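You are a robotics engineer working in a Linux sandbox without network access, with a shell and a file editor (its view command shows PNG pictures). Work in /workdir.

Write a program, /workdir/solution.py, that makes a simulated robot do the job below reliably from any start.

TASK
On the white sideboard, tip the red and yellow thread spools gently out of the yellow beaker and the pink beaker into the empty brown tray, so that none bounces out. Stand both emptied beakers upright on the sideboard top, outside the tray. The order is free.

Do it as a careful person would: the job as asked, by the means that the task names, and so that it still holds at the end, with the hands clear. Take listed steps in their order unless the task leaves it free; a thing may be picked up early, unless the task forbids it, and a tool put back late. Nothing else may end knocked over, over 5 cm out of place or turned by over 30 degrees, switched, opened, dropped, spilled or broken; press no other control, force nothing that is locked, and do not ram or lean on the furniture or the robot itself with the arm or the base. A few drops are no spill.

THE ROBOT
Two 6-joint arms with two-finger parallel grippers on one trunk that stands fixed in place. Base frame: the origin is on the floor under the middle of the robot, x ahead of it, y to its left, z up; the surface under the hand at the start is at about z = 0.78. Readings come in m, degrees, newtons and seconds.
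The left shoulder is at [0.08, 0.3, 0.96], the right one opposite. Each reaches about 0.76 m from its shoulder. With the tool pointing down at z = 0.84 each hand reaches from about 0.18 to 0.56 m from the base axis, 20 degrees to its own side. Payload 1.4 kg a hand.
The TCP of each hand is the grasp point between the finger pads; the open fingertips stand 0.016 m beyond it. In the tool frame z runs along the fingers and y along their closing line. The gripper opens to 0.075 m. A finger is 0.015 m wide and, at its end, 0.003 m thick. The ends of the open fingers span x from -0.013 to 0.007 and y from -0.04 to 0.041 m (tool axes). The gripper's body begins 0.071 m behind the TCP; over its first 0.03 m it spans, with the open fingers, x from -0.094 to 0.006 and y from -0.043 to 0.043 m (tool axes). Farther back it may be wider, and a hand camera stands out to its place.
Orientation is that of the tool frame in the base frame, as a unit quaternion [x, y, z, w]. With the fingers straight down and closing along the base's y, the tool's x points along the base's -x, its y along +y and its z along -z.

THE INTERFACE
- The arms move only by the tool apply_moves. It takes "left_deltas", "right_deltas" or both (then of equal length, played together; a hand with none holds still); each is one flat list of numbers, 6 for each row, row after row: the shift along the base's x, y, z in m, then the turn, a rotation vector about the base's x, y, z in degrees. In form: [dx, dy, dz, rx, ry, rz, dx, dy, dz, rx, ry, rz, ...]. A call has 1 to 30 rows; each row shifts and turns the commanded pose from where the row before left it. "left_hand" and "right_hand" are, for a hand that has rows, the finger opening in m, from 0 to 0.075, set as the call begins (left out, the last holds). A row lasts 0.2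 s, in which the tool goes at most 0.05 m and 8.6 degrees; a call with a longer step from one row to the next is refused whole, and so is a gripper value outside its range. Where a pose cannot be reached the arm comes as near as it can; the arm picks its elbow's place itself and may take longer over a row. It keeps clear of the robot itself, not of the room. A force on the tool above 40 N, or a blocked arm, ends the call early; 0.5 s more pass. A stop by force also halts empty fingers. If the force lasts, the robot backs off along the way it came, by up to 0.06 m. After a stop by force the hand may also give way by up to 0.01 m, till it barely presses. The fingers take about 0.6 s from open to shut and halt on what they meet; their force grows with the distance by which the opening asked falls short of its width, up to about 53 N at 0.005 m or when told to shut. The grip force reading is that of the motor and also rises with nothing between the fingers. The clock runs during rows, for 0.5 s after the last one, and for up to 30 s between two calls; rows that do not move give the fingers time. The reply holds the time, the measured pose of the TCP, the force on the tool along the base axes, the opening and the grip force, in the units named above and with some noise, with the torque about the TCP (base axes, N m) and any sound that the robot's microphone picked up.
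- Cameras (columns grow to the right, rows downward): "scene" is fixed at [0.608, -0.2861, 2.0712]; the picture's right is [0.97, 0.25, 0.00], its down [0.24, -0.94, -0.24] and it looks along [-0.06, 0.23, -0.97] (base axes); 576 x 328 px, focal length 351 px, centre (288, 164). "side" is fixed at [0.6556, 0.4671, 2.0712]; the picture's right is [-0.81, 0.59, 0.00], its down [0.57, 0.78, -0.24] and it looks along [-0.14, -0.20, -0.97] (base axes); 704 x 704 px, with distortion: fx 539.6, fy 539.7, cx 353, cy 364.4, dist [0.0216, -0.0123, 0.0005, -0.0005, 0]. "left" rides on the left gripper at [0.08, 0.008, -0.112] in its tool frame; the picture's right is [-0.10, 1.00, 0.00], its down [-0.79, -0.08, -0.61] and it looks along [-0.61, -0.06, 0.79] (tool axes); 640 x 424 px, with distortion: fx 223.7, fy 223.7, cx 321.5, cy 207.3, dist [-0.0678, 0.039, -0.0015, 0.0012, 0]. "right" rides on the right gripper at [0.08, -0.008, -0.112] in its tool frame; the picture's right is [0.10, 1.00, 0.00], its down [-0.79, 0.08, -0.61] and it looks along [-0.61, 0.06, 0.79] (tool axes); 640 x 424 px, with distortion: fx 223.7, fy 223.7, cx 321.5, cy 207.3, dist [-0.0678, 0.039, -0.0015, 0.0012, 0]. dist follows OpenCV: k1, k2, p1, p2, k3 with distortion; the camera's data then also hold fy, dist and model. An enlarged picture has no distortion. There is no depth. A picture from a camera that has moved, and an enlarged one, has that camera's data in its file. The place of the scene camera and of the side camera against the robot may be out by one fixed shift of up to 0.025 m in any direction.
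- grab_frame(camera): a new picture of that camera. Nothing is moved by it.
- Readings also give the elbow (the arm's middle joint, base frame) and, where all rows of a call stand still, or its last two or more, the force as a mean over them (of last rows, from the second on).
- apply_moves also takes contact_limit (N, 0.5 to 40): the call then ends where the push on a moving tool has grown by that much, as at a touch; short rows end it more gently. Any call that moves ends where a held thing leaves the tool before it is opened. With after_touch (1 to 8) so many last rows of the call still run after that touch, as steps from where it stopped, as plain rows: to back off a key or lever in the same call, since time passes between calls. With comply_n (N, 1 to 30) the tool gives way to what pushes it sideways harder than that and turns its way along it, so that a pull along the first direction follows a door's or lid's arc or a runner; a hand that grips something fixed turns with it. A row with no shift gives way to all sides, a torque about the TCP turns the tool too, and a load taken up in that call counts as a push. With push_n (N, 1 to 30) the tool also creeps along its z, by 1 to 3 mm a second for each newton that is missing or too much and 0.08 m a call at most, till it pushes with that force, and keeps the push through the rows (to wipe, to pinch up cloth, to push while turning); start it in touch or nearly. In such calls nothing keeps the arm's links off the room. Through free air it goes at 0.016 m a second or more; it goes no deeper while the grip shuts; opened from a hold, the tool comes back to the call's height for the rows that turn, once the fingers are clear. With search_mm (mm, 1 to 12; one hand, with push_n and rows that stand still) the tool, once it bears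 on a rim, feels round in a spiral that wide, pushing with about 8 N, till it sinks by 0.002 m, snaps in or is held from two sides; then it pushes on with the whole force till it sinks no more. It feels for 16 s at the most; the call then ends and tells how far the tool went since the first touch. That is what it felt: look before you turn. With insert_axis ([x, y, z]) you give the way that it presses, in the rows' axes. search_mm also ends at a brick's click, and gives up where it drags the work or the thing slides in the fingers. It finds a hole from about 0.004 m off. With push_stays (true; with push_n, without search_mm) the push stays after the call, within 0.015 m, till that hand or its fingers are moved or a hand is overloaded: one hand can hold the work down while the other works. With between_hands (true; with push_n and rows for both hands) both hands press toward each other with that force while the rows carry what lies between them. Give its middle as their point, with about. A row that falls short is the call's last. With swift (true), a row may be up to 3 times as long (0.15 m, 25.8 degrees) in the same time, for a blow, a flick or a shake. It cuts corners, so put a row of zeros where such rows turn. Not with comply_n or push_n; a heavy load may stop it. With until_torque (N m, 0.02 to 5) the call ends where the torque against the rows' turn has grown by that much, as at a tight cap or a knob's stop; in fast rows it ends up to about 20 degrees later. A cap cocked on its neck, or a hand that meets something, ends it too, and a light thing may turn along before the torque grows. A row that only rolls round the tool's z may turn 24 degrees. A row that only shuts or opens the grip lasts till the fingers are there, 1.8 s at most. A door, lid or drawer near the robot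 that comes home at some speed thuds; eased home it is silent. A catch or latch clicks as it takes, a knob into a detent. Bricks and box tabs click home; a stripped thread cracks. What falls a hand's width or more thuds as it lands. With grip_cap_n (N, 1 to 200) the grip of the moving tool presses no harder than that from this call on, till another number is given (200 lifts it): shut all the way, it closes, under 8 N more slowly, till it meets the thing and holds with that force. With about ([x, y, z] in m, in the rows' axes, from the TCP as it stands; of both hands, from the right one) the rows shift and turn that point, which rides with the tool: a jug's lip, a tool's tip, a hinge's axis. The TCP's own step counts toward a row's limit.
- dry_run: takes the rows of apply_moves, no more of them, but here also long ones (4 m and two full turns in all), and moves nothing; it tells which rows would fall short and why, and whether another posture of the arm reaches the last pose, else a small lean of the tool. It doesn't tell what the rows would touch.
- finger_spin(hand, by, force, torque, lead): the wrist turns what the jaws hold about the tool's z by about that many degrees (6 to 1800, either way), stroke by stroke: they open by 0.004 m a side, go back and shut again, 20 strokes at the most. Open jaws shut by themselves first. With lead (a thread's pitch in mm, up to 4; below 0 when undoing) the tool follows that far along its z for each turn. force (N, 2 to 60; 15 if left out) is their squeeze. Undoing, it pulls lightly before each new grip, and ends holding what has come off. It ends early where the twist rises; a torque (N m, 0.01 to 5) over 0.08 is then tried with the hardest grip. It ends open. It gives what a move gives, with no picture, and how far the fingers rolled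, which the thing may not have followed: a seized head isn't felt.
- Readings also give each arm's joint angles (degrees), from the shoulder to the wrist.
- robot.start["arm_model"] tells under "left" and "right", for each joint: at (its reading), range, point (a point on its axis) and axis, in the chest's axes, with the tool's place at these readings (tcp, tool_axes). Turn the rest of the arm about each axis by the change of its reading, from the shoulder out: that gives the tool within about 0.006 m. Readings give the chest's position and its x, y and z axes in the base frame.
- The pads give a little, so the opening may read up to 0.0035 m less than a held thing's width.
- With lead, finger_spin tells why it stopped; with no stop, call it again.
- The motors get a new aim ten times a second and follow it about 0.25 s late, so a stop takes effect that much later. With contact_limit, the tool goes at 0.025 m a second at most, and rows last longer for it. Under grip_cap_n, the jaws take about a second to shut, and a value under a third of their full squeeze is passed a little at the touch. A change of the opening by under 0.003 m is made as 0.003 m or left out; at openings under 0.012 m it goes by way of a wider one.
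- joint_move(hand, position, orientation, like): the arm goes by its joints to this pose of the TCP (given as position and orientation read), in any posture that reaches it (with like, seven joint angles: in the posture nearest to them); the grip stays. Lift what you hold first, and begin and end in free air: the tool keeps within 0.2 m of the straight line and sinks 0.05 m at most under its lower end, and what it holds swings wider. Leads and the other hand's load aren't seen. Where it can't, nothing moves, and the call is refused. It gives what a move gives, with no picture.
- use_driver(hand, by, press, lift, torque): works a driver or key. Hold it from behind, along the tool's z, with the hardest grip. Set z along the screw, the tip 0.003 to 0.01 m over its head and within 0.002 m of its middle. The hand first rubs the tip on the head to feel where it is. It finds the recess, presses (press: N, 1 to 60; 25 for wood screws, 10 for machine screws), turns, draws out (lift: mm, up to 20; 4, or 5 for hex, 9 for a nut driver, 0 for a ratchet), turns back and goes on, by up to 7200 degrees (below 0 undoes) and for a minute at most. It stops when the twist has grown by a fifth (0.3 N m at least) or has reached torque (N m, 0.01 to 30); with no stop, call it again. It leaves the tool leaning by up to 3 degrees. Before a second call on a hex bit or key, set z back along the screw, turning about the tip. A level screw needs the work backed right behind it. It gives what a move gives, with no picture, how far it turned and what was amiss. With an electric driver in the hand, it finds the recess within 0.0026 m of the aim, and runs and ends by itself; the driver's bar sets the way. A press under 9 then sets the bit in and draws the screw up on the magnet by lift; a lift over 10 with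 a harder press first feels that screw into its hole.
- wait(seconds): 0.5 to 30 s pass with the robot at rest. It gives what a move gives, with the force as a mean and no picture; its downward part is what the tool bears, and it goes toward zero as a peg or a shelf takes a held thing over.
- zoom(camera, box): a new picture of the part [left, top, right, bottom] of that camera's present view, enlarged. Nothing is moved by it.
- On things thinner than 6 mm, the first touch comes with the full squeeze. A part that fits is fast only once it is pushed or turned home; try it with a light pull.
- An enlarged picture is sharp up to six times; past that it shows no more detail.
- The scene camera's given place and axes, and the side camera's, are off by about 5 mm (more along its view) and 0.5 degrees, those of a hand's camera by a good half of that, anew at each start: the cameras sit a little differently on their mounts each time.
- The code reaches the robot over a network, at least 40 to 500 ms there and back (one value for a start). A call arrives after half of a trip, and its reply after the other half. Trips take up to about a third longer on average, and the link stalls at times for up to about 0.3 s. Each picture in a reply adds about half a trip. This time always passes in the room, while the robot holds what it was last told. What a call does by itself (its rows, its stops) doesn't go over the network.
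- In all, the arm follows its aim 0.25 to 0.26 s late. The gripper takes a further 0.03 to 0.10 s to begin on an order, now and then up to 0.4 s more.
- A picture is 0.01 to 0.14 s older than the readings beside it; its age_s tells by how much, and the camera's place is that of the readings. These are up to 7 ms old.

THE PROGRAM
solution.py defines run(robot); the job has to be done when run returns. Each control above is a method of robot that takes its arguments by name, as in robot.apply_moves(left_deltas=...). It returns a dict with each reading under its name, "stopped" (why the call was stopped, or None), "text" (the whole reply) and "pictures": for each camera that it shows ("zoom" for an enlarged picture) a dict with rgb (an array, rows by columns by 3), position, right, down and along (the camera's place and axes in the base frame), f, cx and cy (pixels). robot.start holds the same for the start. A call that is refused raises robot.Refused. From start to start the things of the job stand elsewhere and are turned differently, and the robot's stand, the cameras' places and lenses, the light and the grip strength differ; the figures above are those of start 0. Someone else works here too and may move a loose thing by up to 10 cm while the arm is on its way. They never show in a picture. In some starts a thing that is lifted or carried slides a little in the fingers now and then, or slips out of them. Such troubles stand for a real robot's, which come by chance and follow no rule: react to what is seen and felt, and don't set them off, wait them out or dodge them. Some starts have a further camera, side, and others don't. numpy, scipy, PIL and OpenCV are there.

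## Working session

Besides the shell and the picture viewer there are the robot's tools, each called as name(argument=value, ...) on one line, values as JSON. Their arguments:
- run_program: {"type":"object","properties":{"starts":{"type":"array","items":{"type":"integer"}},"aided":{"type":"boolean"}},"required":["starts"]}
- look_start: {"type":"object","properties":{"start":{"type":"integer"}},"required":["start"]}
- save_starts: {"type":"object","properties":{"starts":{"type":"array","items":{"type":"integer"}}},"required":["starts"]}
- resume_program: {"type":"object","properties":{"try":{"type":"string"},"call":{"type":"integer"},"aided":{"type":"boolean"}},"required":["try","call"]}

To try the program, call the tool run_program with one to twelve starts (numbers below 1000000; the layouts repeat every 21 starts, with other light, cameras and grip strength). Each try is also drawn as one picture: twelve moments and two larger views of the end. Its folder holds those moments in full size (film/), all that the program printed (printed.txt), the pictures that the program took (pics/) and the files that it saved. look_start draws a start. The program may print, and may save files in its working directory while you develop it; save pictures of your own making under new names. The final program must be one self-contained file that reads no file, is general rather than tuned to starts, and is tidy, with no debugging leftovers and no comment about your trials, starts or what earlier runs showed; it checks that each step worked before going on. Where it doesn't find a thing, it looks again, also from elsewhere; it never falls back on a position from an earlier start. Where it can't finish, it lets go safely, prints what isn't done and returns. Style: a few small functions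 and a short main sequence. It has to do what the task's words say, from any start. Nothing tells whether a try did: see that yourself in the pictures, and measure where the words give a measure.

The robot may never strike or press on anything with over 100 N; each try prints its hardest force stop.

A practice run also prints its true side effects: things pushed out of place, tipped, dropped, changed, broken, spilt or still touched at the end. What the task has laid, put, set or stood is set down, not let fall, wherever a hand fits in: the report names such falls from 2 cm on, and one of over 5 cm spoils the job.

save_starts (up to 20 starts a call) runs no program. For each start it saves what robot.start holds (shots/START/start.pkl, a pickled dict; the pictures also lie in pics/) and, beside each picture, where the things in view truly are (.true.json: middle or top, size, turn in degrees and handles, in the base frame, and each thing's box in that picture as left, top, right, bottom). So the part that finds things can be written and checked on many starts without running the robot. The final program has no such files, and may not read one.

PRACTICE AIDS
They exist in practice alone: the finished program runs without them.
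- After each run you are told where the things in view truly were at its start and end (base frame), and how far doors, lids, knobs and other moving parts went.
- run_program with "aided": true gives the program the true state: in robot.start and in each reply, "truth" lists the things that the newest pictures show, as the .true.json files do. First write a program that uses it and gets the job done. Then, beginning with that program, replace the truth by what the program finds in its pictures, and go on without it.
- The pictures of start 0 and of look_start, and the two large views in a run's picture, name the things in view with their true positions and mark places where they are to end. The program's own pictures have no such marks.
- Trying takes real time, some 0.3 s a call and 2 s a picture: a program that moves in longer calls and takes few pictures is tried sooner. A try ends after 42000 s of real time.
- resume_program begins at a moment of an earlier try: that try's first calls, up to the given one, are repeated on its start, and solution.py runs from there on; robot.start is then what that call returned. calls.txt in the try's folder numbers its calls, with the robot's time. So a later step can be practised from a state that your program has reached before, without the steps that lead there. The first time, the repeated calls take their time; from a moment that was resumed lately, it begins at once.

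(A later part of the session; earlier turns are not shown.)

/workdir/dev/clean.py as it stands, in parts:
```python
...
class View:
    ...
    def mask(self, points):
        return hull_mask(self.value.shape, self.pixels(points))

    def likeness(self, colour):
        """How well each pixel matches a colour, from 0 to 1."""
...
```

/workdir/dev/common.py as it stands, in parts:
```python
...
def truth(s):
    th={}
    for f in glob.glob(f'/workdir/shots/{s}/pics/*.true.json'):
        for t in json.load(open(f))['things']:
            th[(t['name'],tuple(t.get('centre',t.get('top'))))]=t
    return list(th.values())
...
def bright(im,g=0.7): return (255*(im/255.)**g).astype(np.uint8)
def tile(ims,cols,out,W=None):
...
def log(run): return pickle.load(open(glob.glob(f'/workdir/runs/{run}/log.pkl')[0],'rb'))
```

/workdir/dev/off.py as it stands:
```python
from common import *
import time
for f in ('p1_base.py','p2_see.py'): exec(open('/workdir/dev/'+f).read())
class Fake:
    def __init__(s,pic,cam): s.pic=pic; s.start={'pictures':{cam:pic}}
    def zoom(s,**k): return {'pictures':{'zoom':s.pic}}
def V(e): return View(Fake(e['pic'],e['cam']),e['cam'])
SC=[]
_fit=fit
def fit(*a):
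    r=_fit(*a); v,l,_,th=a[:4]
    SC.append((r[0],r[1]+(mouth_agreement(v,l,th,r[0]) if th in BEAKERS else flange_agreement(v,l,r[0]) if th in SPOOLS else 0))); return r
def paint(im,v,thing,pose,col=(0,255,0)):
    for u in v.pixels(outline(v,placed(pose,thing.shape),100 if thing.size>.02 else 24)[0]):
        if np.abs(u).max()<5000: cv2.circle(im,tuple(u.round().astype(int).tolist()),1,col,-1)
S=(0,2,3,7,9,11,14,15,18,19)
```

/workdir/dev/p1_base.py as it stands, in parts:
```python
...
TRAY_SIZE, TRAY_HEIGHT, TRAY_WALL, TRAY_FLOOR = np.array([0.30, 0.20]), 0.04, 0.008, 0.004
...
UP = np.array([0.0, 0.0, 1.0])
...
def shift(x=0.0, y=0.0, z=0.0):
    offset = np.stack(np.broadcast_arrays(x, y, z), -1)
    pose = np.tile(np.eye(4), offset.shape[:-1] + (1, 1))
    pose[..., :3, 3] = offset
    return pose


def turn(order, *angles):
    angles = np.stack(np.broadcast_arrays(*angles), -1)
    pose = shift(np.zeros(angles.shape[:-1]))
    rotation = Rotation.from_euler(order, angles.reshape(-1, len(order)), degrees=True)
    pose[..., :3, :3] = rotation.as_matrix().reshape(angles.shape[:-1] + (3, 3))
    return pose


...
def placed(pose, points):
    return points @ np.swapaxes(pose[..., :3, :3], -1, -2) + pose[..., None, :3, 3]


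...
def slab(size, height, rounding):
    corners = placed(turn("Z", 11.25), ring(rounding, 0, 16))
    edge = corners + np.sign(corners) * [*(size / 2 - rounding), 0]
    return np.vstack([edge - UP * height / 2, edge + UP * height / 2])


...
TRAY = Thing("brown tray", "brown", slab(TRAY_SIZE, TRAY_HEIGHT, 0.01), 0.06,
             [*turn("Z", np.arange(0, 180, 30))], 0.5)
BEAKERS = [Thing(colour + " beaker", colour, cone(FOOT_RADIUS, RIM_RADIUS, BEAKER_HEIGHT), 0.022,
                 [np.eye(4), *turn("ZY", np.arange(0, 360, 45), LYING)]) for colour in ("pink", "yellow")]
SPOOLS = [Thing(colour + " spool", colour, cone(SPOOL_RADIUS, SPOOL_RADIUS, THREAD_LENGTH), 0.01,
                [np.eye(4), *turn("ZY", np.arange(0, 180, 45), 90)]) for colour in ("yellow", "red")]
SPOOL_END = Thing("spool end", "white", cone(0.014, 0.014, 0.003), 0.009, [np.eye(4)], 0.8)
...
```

```bash
cd /workdir/dev && cat common.py exam.py; ls; cat ../runs/010_start13/log.txt | cut -c1-170
```

```text
import pickle, json, glob, cv2, numpy as np
from scipy.spatial.transform import Rotation as Rot
def start(s): return pickle.load(open(f'/workdir/shots/{s}/start.pkl','rb'))
def truth(s):
    th={}
    for f in glob.glob(f'/workdir/shots/{s}/pics/*.true.json'):
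        for t in json.load(open(f))['things']:
            th[(t['name'],tuple(t.get('centre',t.get('top'))))]=t
    return list(th.values())
def loadpic(path):
    d=json.load(open(path[:-4]+'.json'))
    d={k:(np.array(v) if isinstance(v,list) else v) for k,v in d.items()}
    d['rgb']=cv2.imread(path)[:,:,::-1].copy(); return d
def proj(pic,P):
    P=np.asarray(P,float); d=P-pic['position']
    x=d@pic['right']; y=d@pic['down']; z=d@pic['along']; x=x/z; y=y/z
    if 'dist' in pic:
        k1,k2,p1,p2,k3=pic['dist']; r=x*x+y*y; g=1+k1*r+k2*r*r+k3*r**3
        x,y=x*g+2*p1*x*y+p2*(r+2*x*x), y*g+p1*(r+2*y*y)+2*p2*x*y
    return np.stack([pic['cx']+pic['f']*x,pic['cy']+pic.get('fy',pic['f'])*y],-1)
def circle(c,r,n=60):
    a=np.linspace(0,2*np.pi,n); return np.array(c)+r*np.stack([np.cos(a),np.sin(a),0*a],1)
def rect(c,L,W,yaw,z,n=20):
    a=np.radians(yaw); e=np.array([np.cos(a),np.sin(a),0]); f=np.array([-np.sin(a),np.cos(a),0]); c=np.array([c[0],c[1],z])
    k=[c+e*L/2*i+f*W/2*j for i,j in ((1,1),(1,-1),(-1,-1),(-1,1),(1,1))]
    return np.vstack([np.linspace(k[i],k[i+1],n) for i in range(4)])
def draw(im,pic,P,col=(0,255,0),sc=1):
    ok=(P-pic['position'])@pic['along']>0.02
    uv=proj(pic,P)
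    for i in range(len(P)-1):
        if ok[i] and ok[i+1] and np.abs(uv[i:i+2]).max()<3000:
            cv2.line(im,tuple(np.round(uv[i]*sc*16).astype(int)),tuple(np.round(uv[i+1]*sc*16).astype(int)),col,1,cv2.LINE_AA,4)
def bright(im,g=0.7): return (255*(im/255.)**g).astype(np.uint8)
def tile(ims,cols,out,W=None):
    if W: ims=[cv2.resize(i,(W,int(i.shape[0]*W/i.shape[1])),interpolation=cv2.INTER_AREA) for i in ims]
    ims=[i if i.ndim==3 else np.dstack([i]*3) for i in ims]
    W=max(i.shape[1] for i in ims); ims=list(ims)
    while len(ims)%cols: ims.append(np.zeros((1,W,3),np.uint8))
    rows=[]
    for i in range(0,len(ims),cols):
        r=ims[i:i+cols]; H=max(x.shape[0] for x in r)
        rows.append(np.hstack([cv2.copyMakeBorder(x,0,H-x.shape[0],0,W-x.shape[1],0) for x in r]))
    cv2.imwrite(out,np.vstack(rows)[:,:,::-1])
def overlay(pic,s):
    im=bright(pic['rgb']).copy()
    for t in truth(s):
        if t['name']=='plastic beaker':
            c=t['centre']; draw(im,pic,circle([c[0],c[1],0.865],0.034)); draw(im,pic,circle([c[0],c[1],0.78],0.024))
        if 'tray' in t['name']:
            draw(im,pic,rect(t['centre'],0.3,0.2,t['yaw'],0.82))
        if t['name']=='sideboard top':
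            draw(im,pic,rect(t['top'],*t['size'],t['yaw'],0.78,60),(0,255,255))
    return im
def log(run): return pickle.load(open(glob.glob(f'/workdir/runs/{run}/log.pkl')[0],'rb'))
# robustness of the examine view under a wrong camera pose
import sys
from off import *
import copy
def cases():
    out=[]
    for r in sorted(glob.glob('/workdir/runs/*/log.pkl')):
        name=r.split('/')[-2]
        if name<'006' or (len(sys.argv)>1 and name[:3] not in sys.argv[1:]): continue
        L=pickle.load(open(r,'rb')); n=0
        for i,e in enumerate(L):
            if e.get('tag') in ('look','look/examine') and e.get('truth') and n<4:
                ts=[t for t in e['truth'] if 'beaker' in t['name']]
                if not ts: continue
                c=np.array(e['pic']['position']); t=min(ts,key=lambda t:norm(c-t['centre']))
                if norm(c-t['centre'])<0.35: out.append((name,i,e,t)); n+=1
    return out
rng=np.random.default_rng(0); bad=0; tot=0; scs=[]; t0=time.time()
for name,i,e,t in cases():
    v=V(e); c=np.array(t['centre'])
    th=max(BEAKERS,key=lambda b:float(v.at(v.likeness(b.colour),c[None,None]).ravel()[0]))
    res=[]
    for k in range(4):
        e2=dict(e); p=dict(e['pic']); D=np.eye(4)
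        if k:
            cam=camera_pose(p); D=pose_of(cam[:3,3]+rng.normal(0,0.009,3),Rotation.from_rotvec(rng.normal(0,0.025,3)))@shift(*-cam[:3,3]); cam=D@cam
            p['position'],p['right'],p['down'],p['along']=cam[:3,3],cam[:3,0],cam[:3,1],cam[:3,2]
        e2['pic']=p; v=V(e2); SC.clear()
        q=find(v,th,norm(GRID-c[:2],axis=-1)<0.09); sc=max([s for _,s in SC],default=0); scs.append(sc); tot+=1
        if q is not None: q=inv(D)@q
        ok=q is not None and norm(q[:3,3]-c)<0.04 and abs(np.degrees(np.arccos(q[2,2]))-t['tilt'])<15
        bad+=not ok; res.append(f"{sc:.2f}{'' if ok else '!'}")
    if any('!' in x for x in res) or min(scs[-4:])<0.8: print(name,i,th.colour,t['tilt'],*res)
print('bad',bad,'of',tot,'scores',np.percentile(scs,[5,25,50]).round(2),f'{(time.time()-t0)/tot:.2f}s')
a.py
brief.py
build.sh
clean.py
common.py
ed.py
exam.py
exp1.py
exp2.py
kin.py
m1.png
m2.png
mont.py
motion.py
off.py
p1_base.py
p2_old.py
p2_see.py
p3_arm.py
p4_job.py
p4_old.py
plan.py
show.py
t.png
t1.png
t1.py
t2.py
t3.py
t4.py
t5.py
tail.py
tile.py
v1.py
v10.py
v11.py
v2.py
v3.py
v4.py
v5.py
v6.py
v7.py
v8.py
v9.py
vision.py
  #0 c3 scene fixed_views/all_views brown tray 0.91 [498, 42, 800] tilt 0 err [1, 5, 0] true tilt 0
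  #1 c4 scene tray_in/note_things brown tray 0.85 [498, 42, 800] tilt 0 err [1, 5, 0] true tilt 0
  #0 c3 scene fixed_views/all_views pink beaker 1.12 [520, 257, 822] tilt 0 err [0, 7, -1] true tilt 0
  #0 c3 scene fixed_views/all_views yellow beaker 1.05 [521, -248, 823] tilt 0 err [1, 2, 0] true tilt 0
empty pink beaker c 4
sight_tray pink beaker c 4
  plan at [551, 138] head -130 lip [29, 24, 32, 43, 54, 65, 82] slack 11
  #2 c7 left look/sight_tray brown tray 0.77 [495, 37, 799] tilt 0 err [-2, 0, -1] true tilt 0
  plan at [551, 138] head -130 lip [29, 24, 32, 43, 54, 65, 82] slack 12
  #3 c9 left look/examine pink beaker 1.09 [510, 252, 820] tilt 1 err [-10, 2, -3] true tilt 0
take pink beaker c 9
  #4 c11 left look/take pink beaker 0.75 [517, 251, 813] tilt 2 err [-3, 1, -10] true tilt 0
  glide -4,0,-2 0,-1,2
  #5 c14 left look/take pink beaker 0.76 [520, 254, 813] tilt 2 err [0, 4, -10] true tilt 0
  glide 1,0,0
  #6 c16 left look/take pink beaker 0.54 [524, 254, 814] tilt 2 err [4, 4, -9] true tilt 0
  glide 3,0,2
  #7 c20 left look/check pink beaker 0.83 [528, 258, 877] tilt 4 err [5, 4, -8] true tilt 10
  held [7, 3, -6] [-6, 0] w 0.0653
pour c 20
  plan at [563, 150] head -130 lip [31, 32, 43, 54, 65, 76, 95] slack 6
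  #8 c23 left look/check pink beaker 0.86 [569, 167, 882] tilt 76 err [2, 4, -4] true tilt 77
  held [5, 2, -6] [-9, 0] w 0.0653
  plan at [563, 150] head -130 lip [31, 40, 51, 62, 72, 82] slack 9
  #9 c24 scene fixed_views/check_tray brown tray 0.79 [498, 42, 800] tilt 0 err [1, 5, 0] true tilt 0
  #10 c25 scene tray_in/check_tray brown tray 0.71 [498, 42, 800] tilt 0 err [1, 5, 0] true tilt 0
  glide 0,0,3 -1,-1,0 0,0,1
  tip 104 true 103 lag 1,1,-2 off [-10, -2, 3] spool (18, 109) f [-2.8, 3.2, 0.8]
  tip 110 true 109 lag 0,1,-3 off [-11, 0, 2] spool (17, 114) f [-1.7, 2.5, 0.1]
  tip 116 true 112 lag 0,1,0 off [-11, -2, 1] spool (135, 90) f [-3.0, 4.1, -0.4]
  tip 122 true 118 lag 0,2,-1 off [-12, -1, 0] spool (140, 90) f [-2.1, 4.9, 1.9]
  tip 128 true 123 lag 0,0,-2 off [-12, -3, -2] spool (142, 90) f [0.1, -1.7, -0.1]
  tip 134 true 129 lag 0,1,2 off [-12, -2, 3] spool (152, 90) f [-2.0, 4.4, 1.4]
  #11 c39 scene fixed_views/check_tray brown tray 0.94 [497, 42, 799] tilt 0 err [0, 5, -1] true tilt 0
  #12 c40 scene tray_in/check_tray brown tray 0.89 [498, 42, 799] tilt 0 err [1, 5, -1] true tilt 0
put c 40
  #13 c42 left look/check pink beaker 0.76 [523, 262, 881] tilt 2 err [3, 5, -7] true tilt 7
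  held [9, 3, -4] [-11, 0] w 0.0651
  glide -3,0,2 1,0,1
  lowered 14 force [-0.1, -0.6, 4.2] w 0.0651
  #14 c49 scene fixed_views/all_views brown tray 0.93 [498, 42, 800] tilt 0 err [1, 5, 0] true tilt 0
  #15 c50 scene tray_in/note_things brown tray 0.87 [498, 42, 800] tilt 0 err [1, 5, 0] true tilt 0
  #14 c49 scene fixed_views/all_views pink beaker 1.13 [527, 266, 822] tilt 0 err [-1, 9, -1] true tilt 0
  #14 c49 scene fixed_views/all_views yellow beaker 1.05 [521, -248, 823] tilt 0 err [1, 2, 0] true tilt 0
  #15 c50 scene tray_in/note_things yellow spool 1.09 [471, 82, 793] tilt 90 err [0, 10, -5] true tilt 90
empty yellow beaker c 50
sight_tray yellow beaker c 50
  plan at [436, 23] head -80 lip [32, 31, 41, 52, 63, 74, 86] slack 2
  #16 c53 right look/sight_tray brown tray 0.98 [493, 40, 791] tilt 1 err [-4, 3, -9] true tilt 0
  plan at [436, 23] head -80 lip [32, 31, 41, 52, 63, 74] slack 5
  #17 c55 right look/examine yellow beaker 1.15 [525, -252, 820] tilt 1 err [5, -2, -3] true tilt 0
take yellow beaker c 55
  #18 c57 right look/take yellow beaker 0.99 [531, -250, 823] tilt 1 err [11, 0, 0] true tilt 0
  glide -2,-1,1 -1,-1,0
  #19 c60 right look/take yellow beaker 0.97 [531, -248, 823] tilt 1 err [11, 2, 0] true tilt 0
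  glide 0,-1,2
  #20 c62 right look/take yellow beaker 0.89 [530, -248, 823] tilt 0 err [10, 2, 0] true tilt 0
  glide 3,1,4
  #21 c66 right look/check yellow beaker 0.89 [527, -249, 888] tilt 4 err [11, 1, 1] true tilt 2
  held [-4, -1, -3] [3, 1] w 0.0657
pour c 66
  plan at [436, 23] head -80 lip [34, 33, 40, 51, 62, 73, 86] slack 3
  #22 c68 right look/check yellow beaker 0.86 [428, 43, 880] tilt 78 err [-2, 0, -3] true tilt 76
  held [-6, -1, -3] [1, -1] w 0.0657
  plan at [436, 23] head -80 lip [38, 36, 46, 57, 68, 78, 90] slack 1
  #23 c69 scene fixed_views/check_tray brown tray 0.66 [497, 43, 799] tilt 0 err [0, 6, -1] true tilt 0
  #24 c70 scene tray_in/check_tray brown tray 0.65 [498, 42, 799] tilt 0 err [1, 5, -1] true tilt 0
  glide 1,-1,4 0,-1,-4 -1,0,-2
  tip 104 true 101 lag 1,2,4 off [-2, 6, 0] spool (17, 107) f [0.9, -0.6, 0.6]
  tip 110 true 108 lag 1,0,5 off [-2, 4, 0] spool (17, 113) f [1.9, 0.3, 3.1]
  tip 116 true 114 lag 2,1,5 off [-1, 2, 0] spool (100, 90) f [0.5, -0.2, 4.7]
  tip 122 true 120 lag 2,0,4 off [0, 0, 0] spool (113, 90) f [-0.5, 0.3, 5.7]
  tip 128 true 127 lag 1,0,4 off [2, -2, 0] spool (125, 138) f [-0.5, -1.4, 6.3]
  tip 134 true 133 lag 1,0,3 off [0, -5, -2] spool (126, 137) f [-0.8, -1.4, 5.7]
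  MOVED call 80 catch-all tray [1, 4, 0]
  MOVED call 80 sticky notes pack [1, 3, 0]
  tip 141 true 140 lag -1,0,2 off [-1, -10, -3] spool (128, 136) f [0.2, -1.4, 5.8]
  #25 c84 scene fixed_views/check_tray brown tray 0.89 [500, 50, 800] tilt 0 err [1, 5, 0] true tilt 0
  #26 c85 scene tray_in/check_tray brown tray 0.80 [500, 50, 799] tilt 0 err [1, 5, -1] true tilt 0
put c 85
  #27 c87 right look/check yellow beaker 0.93 [526, -246, 895] tilt 3 err [10, -1, 1] true tilt 5
  held [-6, 0, -3] [-2, -1] w 0.0638
  glide -4,2,0 2,0,2
  lowered 15 force [-2.0, 0.0, 4.4] w 0.0638
  #28 c94 scene fixed_views/all_views brown tray 0.93 [500, 49, 800] tilt 0 err [1, 4, 0] true tilt 0
  #29 c95 scene tray_in/note_things brown tray 0.86 [500, 50, 800] tilt 0 err [1, 5, 0] true tilt 0
  #28 c94 scene fixed_views/all_views pink beaker 1.12 [527, 265, 822] tilt 0 err [-1, 8, -1] true tilt 0
  #28 c94 scene fixed_views/all_views yellow beaker 1.07 [528, -246, 823] tilt 0 err [2, 2, 0] true tilt 0
  #29 c95 scene tray_in/note_things yellow spool 1.09 [475, 90, 793] tilt 90 err [1, 10, -5] true tilt 90
  #29 c95 scene tray_in/note_things spool end 0.96 [450, -80, 825] tilt 0 err [6, -10, 14] true tilt 135
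```

```bash
cd /workdir/dev && python3 brief.py 008; python3 brief.py 009; python3 brief.py 010 | cut -c1-220; ls ../runs/010_start13; cat ../runs/010_start13/printed.txt
```

```text
0 eP eY | lip34 ; lip38 | low 15,12 tray  ck 0.85 
3 eP eY | lip36 ; lip40 | low 14,15 tray  ck 0.88 
7 eP eP eP eY | lip42 ; lip42 | low 12,15 tray  ck 0.30 
     TROUBLE in empty the pink beaker is no longer where it was
     TROUBLE in empty the pink beaker has moved as the hand came near
11 eP eY | lip43 ; lip36 | low 16,17 tray  ck 0.81 
1 eP eY | lip36 ; lip42 | low 16,14 tray  ck 0.78 
2 eP eY | lip44 ; lip45 | low 13,12 tray  ck 0.61 
4 eP eY | lip36 ; lip40 | low 17,16 tray  ck 0.86 
5 eP eP eY | lip40 ; lip39 ; lip33 | low 14,15,13 tray  ck 0.84 
     TROUBLE in empty the hand's camera doesn't find the tray
     MOVED call 149 catch-all tray [-1, 2, 0]
     MOVED call 150 catch-all tray [-6, 13, 0]
6 eP eY eP | lip43 ; lip36 ; lip45 | low 12,17,10 tray  ck 0.78 hand8
8 eP eY | lip36 ; lip40 | low 17,16 tray  ck 0.68 
10 eP eY | lip40 ; lip38 | low 13,14 tray  ck 0.72 
     MOVED call 79 catch-all tray [0, 6, 0]
12 eP eY | lip37 ; lip40 | low 16,20 tray  ck 0.86 
     MOVED call 35 catch-all tray [-1, -2, 0]
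2 eP eY | out111@52 off[-3,-3,-8] lag5 ; out103@21 off[0,-11,-6] lag5 | low 17,12 tray 0.61,0.86 ck 0.60 
5 eP eY | out119@49 off[-4,-1,-3] lag6 ; out113@31 off[-3,-1,-6] lag3 | low 14,15 tray 0.86,0.93 ck 0.29 
6 eP eY | out113@50 off[9,0,-4] lag6 ; out112@31 off[7,-1,7] lag7 | low 14,12 tray 0.61,0.88 ck 0.59 
10 eP eY | out113@37 off[-10,-10,6] lag3 ; out113@43 off[2,1,-4] lag4 | low 13,14 tray 1.00,0.99 ck 0.26 
13 eP eY | out112@51 off[-11,-2,1] lag2 ; out114@46 off[-1,2,0] lag5 | low 14,15 tray 0.77,0.98 ck 0.66 
     MOVED call 80 catch-all tray [1, 4, 0]
16 eP eY | out113@53 off[16,-3,5] lag2 ; out112@26 off[17,2,13] lag8 | low 14,13 tray 0.68,0.87 ck 0.56 
17 eP eY | out112@41 off[-3,2,18] lag8 ; out111@37 off[-8,-8,-1] lag10 | low 14,8 tray 0.80,0.87 ck 0.64 
20 eP eP eP eP eP eP eY eY eY | out114@44 off[15,-1,0] lag4 ; out95@38 off[15,-3,-2] lag6 ; out98@41 off[14,-5,-5] lag4 | low 15,16,16 tray 0.58,0.97,0.51,0.96,0.50,0.96,0.81,0.77,0.79 ck 0.71 
     TROUBLE in empty the tray is no longer where it was
     TROUBLE in empty the pink beaker has moved as the hand came near
     TROUBLE in empty the tray is no longer where it was
     TROUBLE in empty the pink beaker has moved as the hand came near
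     TROUBLE in empty the tray is no longer where it was
     TROUBLE in empty the pink beaker has moved as the hand came near
calls.txt
film
film.png
log.pkl
log.txt
pics
printed.txt
solution.py
Done: both spools are in the tray, both beakers stand.
```

```bash
cd /workdir/dev && cat > ov.py <<'E'
import sys
from off import *
TH={t.name:t for t in [TRAY,*BEAKERS,*SPOOLS,SPOOL_END]}; ims=[]
for a in sys.argv[1:]:
    run,i=a.split(':'); e=log(run)[int(i)]; v=V(e); im=bright(e['pic']['rgb']).copy()
    for n,p,sc in e['fits']:
        if p is not None: paint(im,v,TH[n],p)
    cv2.putText(im,a,(5,25),0,0.8,(255,0,0),2); ims+= [im,(v.likeness('brown')*255).astype(np.uint8)]
tile(ims,4,'t.png',W=400)
E
python3 ov.py 010_start20:2 010_start20:5 010_start2:2 010_start6:2 010_start20:1 010_start16:2
```

```text
(no output)
```

View /workdir/dev/t.png

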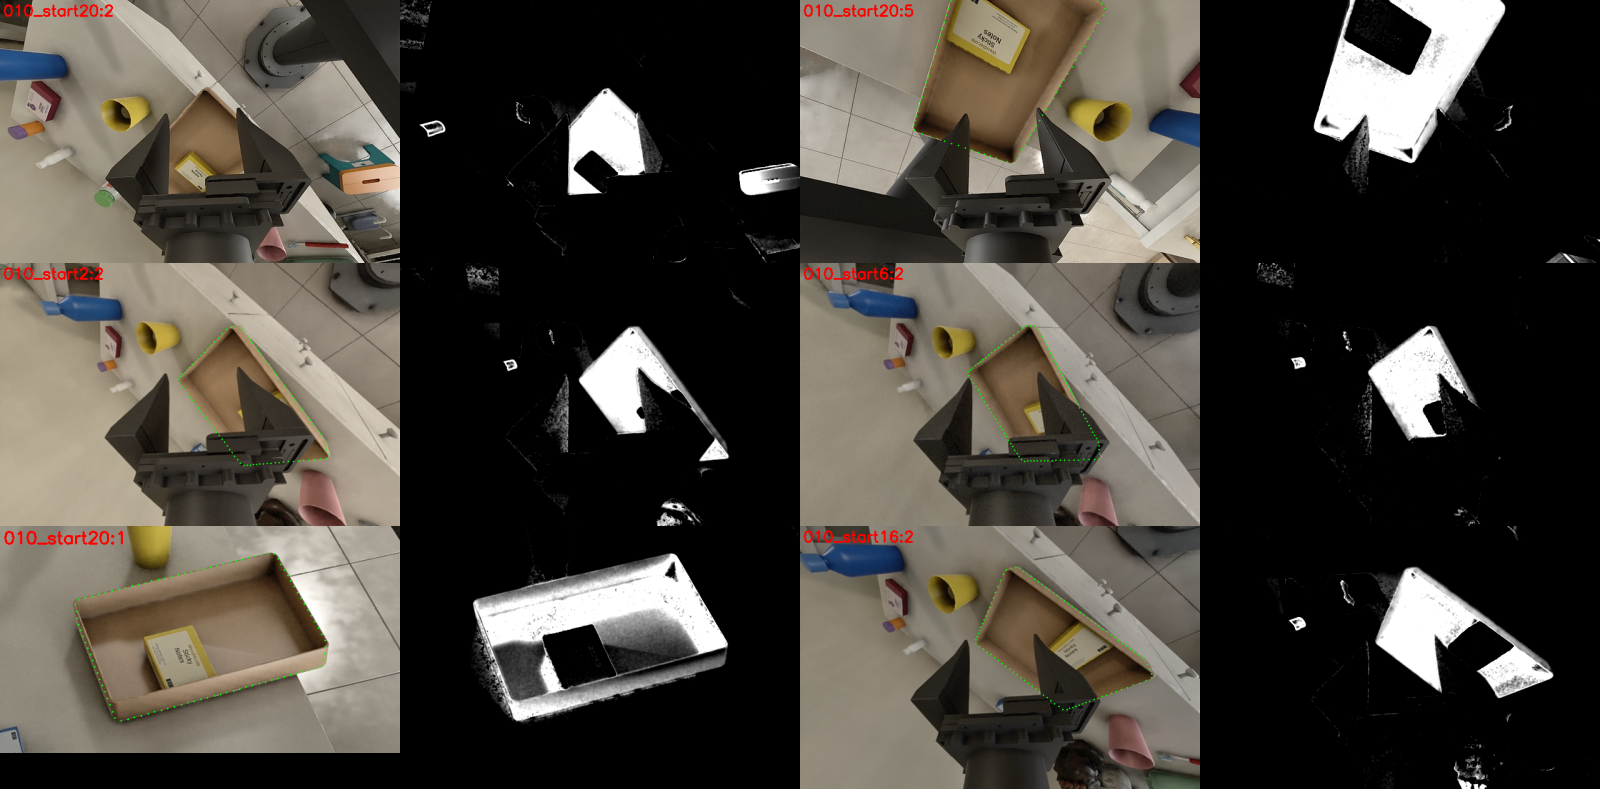

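```bash
cd /workdir/dev && cat > br.py <<'E'
from off import *
for r in sorted(glob.glob('/workdir/runs/*/log.pkl')):
    name=r.split('/')[-2]
    if name<'008': continue
    L=pickle.load(open(r,'rb'))
    for i,e in enumerate(L[:2]):
        if e['tag'].startswith('tray_in') and e['truth']:
            v=V(e); p=[f for f in e['fits'] if f[0]=='brown tray'][0]
            if p[1] is None: continue
            tr=[t for t in e['truth'] if 'tray' in t['name']][0]; no=[t for t in e['truth'] if 'notes' in t['name']][0]
            off=p[1][:3,3]-tr['centre']
            N=shift(*(no['centre']+off))@turn('Z',no['yaw'])
            nm=v.mask(placed(N,slab(np.array(no['size'][:2])+0.012,0.03,0.002)))
            nt=v.mask(placed(N,slab(np.array(no['size'][:2])-0.012,0,0.002)+UP*0.012))
            op=v.mask(placed(p[1],slab(TRAY_SIZE-0.02,0,0.01)+UP*.02))&~nm
            out=v.mask(placed(p[1],slab(TRAY_SIZE+0.04,0.05,0.01)))&~v.mask(placed(p[1],slab(TRAY_SIZE+0.008,0.044,0.01)))
            q=lambda a,m,k=2,ps=[1,10,50,90,99]: np.percentile(a[m],ps).round(k).tolist()
            print(name[4:],f'{p[2]:.2f}','tray h',q(v.hue,op,0),'s',q(v.saturation,op,2,[1,10,50]),'| notes h',q(v.hue,nt,0,[5,50]),'s',q(v.saturation,nt,2,[5,50]),'| out s',q(v.saturation,out,2,[50,80,95]))
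E
python3 br.py
```

```text
Traceback (most recent call last):
  File "/workdir/dev/br.py", line 10, in <module>
    tr=[t for t in e['truth'] if 'tray' in t['name']][0]; no=[t for t in e['truth'] if 'notes' in t['name']][0]
                                                             ~~~~~~~~~~~~~~~~~~~~~~~~~~~~~~~~~~~~~~~~~~~~~~~^^^
IndexError: list index out of range
```

```bash
cd /workdir/dev && sed -i "s/if e\['tag'\].startswith('tray_in') and e\['truth'\]:/if e['tag'].startswith('tray_in') and e['truth'] and any('notes' in t['name'] for t in e['truth']):/" br.py && python3 br.py
```

```text
(no output)
```

```bash
cd /workdir/dev && python3 -c "
from off import *
L=log('010_start13')
for i in (0,1,2): print(L[i]['tag'],[(t['name']) for t in L[i]['truth']])
print([t for t in truth(13) if 'notes' in t['name']])
"
```

```text
fixed_views/all_views ['plastic beaker', 'catch-all tray', 'thread spool', 'sideboard top', 'plastic beaker', 'thread spool', 'hand sanitiser bottle', 'ballpoint pen', 'hand wipes pack', 'toothbrush']
tray_in/note_things ['plastic beaker', 'catch-all tray', 'thread spool', 'sideboard top', 'plastic beaker', 'thread spool', 'hand sanitiser bottle', 'ballpoint pen', 'hand wipes pack', 'toothbrush']
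look/sight_tray ['plastic beaker', 'catch-all tray', 'thread spool', 'sideboard top', 'plastic beaker', 'thread spool', 'sticky notes pack', 'tape roll', 'carved money toad', 'plasters box', 'toothbrush', 'hand sanitiser bottle', 'sideboard top drawer', 'tissues pack', 'cotton pads pack', 'hand wipes pack']
[{'name': 'sticky notes pack', 'centre': [0.534, -0.007, 0.795], 'size': [0.11, 0.07, 0.022], 'yaw': -6.0, 'tilt': 0, 'foot_top_z': [0.784, 0.806], 'box': [61, 232, 169, 294]}]
```

```bash
cd /workdir/dev && sed -i "s/ and any('notes' in t\['name'\] for t in e\['truth'\])//; s/no=\[t for t in e\['truth'\] if 'notes'/no=[t for x in L for t in x['truth'] or [] if 'notes'/" br.py && python3 br.py
```

```text
start0 0.86 tray h [32.0, 44.0, 50.0, 56.0, 60.0] s [0.26, 0.3, 0.39] | notes h [71.0, 80.0] s [0.06, 0.09] | out s [0.08, 0.12, 0.19]
start11 0.68 tray h [18.0, 43.0, 50.0, 54.0, 56.0] s [0.31, 0.33, 0.41] | notes h [74.0, 79.0] s [0.09, 0.11] | out s [0.08, 0.18, 0.24]
start3 0.88 tray h [41.0, 48.0, 51.0, 54.0, 56.0] s [0.36, 0.38, 0.46] | notes h [59.0, 79.0] s [0.05, 0.1] | out s [0.06, 0.11, 0.22]
start7 0.74 tray h [42.0, 47.0, 50.0, 54.0, 57.0] s [0.29, 0.34, 0.38] | notes h [71.0, 80.0] s [0.03, 0.09] | out s [0.04, 0.08, 0.17]
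start1 0.87 tray h [35.0, 42.0, 48.0, 53.0, 58.0] s [0.26, 0.3, 0.37] | notes h [72.0, 82.0] s [0.05, 0.08] | out s [0.05, 0.08, 0.11]
start10 0.87 tray h [40.0, 44.0, 48.0, 54.0, 58.0] s [0.27, 0.28, 0.34] | notes h [70.0, 77.0] s [0.07, 0.09] | out s [0.04, 0.08, 0.12]
start12 0.85 tray h [32.0, 47.0, 50.0, 54.0, 57.0] s [0.3, 0.32, 0.37] | notes h [71.0, 81.0] s [0.04, 0.09] | out s [0.04, 0.16, 0.22]
start2 0.88 tray h [39.0, 44.0, 50.0, 54.0, 57.0] s [0.26, 0.29, 0.37] | notes h [72.0, 81.0] s [0.04, 0.09] | out s [0.08, 0.13, 0.17]
start4 0.80 tray h [30.0, 47.0, 50.0, 54.0, 56.0] s [0.33, 0.35, 0.41] | notes h [72.0, 77.0] s [0.07, 0.09] | out s [0.07, 0.15, 0.23]
start5 0.85 tray h [36.0, 47.0, 51.0, 54.0, 57.0] s [0.32, 0.35, 0.42] | notes h [72.0, 79.0] s [0.07, 0.1] | out s [0.05, 0.12, 0.18]
start6 0.73 tray h [30.0, 46.0, 49.0, 53.0, 56.0] s [0.33, 0.35, 0.39] | notes h [73.0, 81.0] s [0.05, 0.08] | out s [0.05, 0.12, 0.2]
start8 0.54 tray h [12.0, 41.0, 49.0, 54.0, 58.0] s [0.27, 0.34, 0.4] | notes h [69.0, 79.0] s [0.07, 0.1] | out s [0.08, 0.22, 0.39]
start10 0.87 tray h [40.0, 44.0, 48.0, 54.0, 58.0] s [0.27, 0.28, 0.34] | notes h [70.0, 77.0] s [0.07, 0.09] | out s [0.04, 0.08, 0.12]
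start13 0.85 tray h [31.0, 40.0, 48.0, 54.0, 57.0] s [0.19, 0.25, 0.39] | notes h [70.0, 79.0] s [0.04, 0.09] | out s [0.08, 0.12, 0.19]
start16 0.71 tray h [41.0, 46.0, 50.0, 56.0, 59.0] s [0.36, 0.38, 0.44] | notes h [72.0, 80.0] s [0.06, 0.09] | out s [0.06, 0.1, 1.13]
start17 0.80 tray h [34.0, 43.0, 49.0, 54.0, 57.0] s [0.26, 0.31, 0.41] | notes h [75.0, 82.0] s [0.05, 0.08] | out s [0.05, 0.1, 0.16]
start2 0.88 tray h [39.0, 44.0, 50.0, 54.0, 57.0] s [0.26, 0.29, 0.37] | notes h [72.0, 81.0] s [0.04, 0.09] | out s [0.08, 0.13, 0.18]
start20 0.55 tray h [23.0, 31.0, 45.0, 53.0, 56.0] s [0.12, 0.15, 0.31] | notes h [68.0, 79.0] s [0.06, 0.1] | out s [0.08, 0.11, 0.2]
start5 0.85 tray h [37.0, 47.0, 51.0, 54.0, 57.0] s [0.32, 0.35, 0.42] | notes h [72.0, 79.0] s [0.07, 0.1] | out s [0.06, 0.12, 0.19]
start6 0.74 tray h [30.0, 46.0, 49.0, 53.0, 56.0] s [0.33, 0.35, 0.39] | notes h [73.0, 81.0] s [0.05, 0.08] | out s [0.05, 0.12, 0.2]
```

```bash
cd /workdir/dev && cat > br2.py <<'E'
from off import *
ims=[]
seen=set()
for r in sorted(glob.glob('/workdir/runs/*/log.pkl'))[::-1]:
    name=r.split('/')[-2]
    if name<'008' or name>'011' or name[4:] in seen or name[9:] not in ('20','13','8','16','6','11','7','0'): continue
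    seen.add(name[4:]); L=pickle.load(open(r,'rb'))
    e=L[1]; v=V(e); p=[f for f in e['fits'] if f[0]=='brown tray'][0]
    no=[t for x in L for t in x['truth'] or [] if 'notes' in t['name']][0]; tr=[t for t in e['truth'] if 'tray' in t['name']][0]
    N=shift(*(no['centre']+p[1][:3,3]-tr['centre']))@turn('Z',no['yaw'])
    nm=v.mask(placed(N,slab(np.array(no['size'][:2])+0.012,0.03,0.002)))
    op=v.mask(placed(p[1],slab(TRAY_SIZE-0.006,0.036,0.01)))&~nm
    out=v.mask(placed(p[1],slab(TRAY_SIZE+0.04,0.05,0.01)))&~v.mask(placed(p[1],slab(TRAY_SIZE+0.006,0.044,0.01)))&(v.hue>10)&(v.hue<66)
    im=np.zeros((300,400,3),np.uint8)
    for m,c in ((op,1),(out,0)):
        H=np.histogram2d(v.value[m],v.saturation[m],[300,400],[[-2.5,0.5],[0,0.8]])[0]
        im[...,c]=np.clip(np.log1p(cv2.GaussianBlur(H,(0,0),1))*140,0,255)[::-1]
    for s in (0.1,0.2,0.3): im[:,int(s*500),2]=255
    for y in (50,100,150,200): im[y,:,2]=255
    cv2.putText(im,name,(150,25),0,0.7,(255,255,255),1); ims+=[im,bright(e['pic']['rgb'])]
tile(ims,4,'t.png',W=400)
E
python3 br2.py
```

```text
(no output)
```

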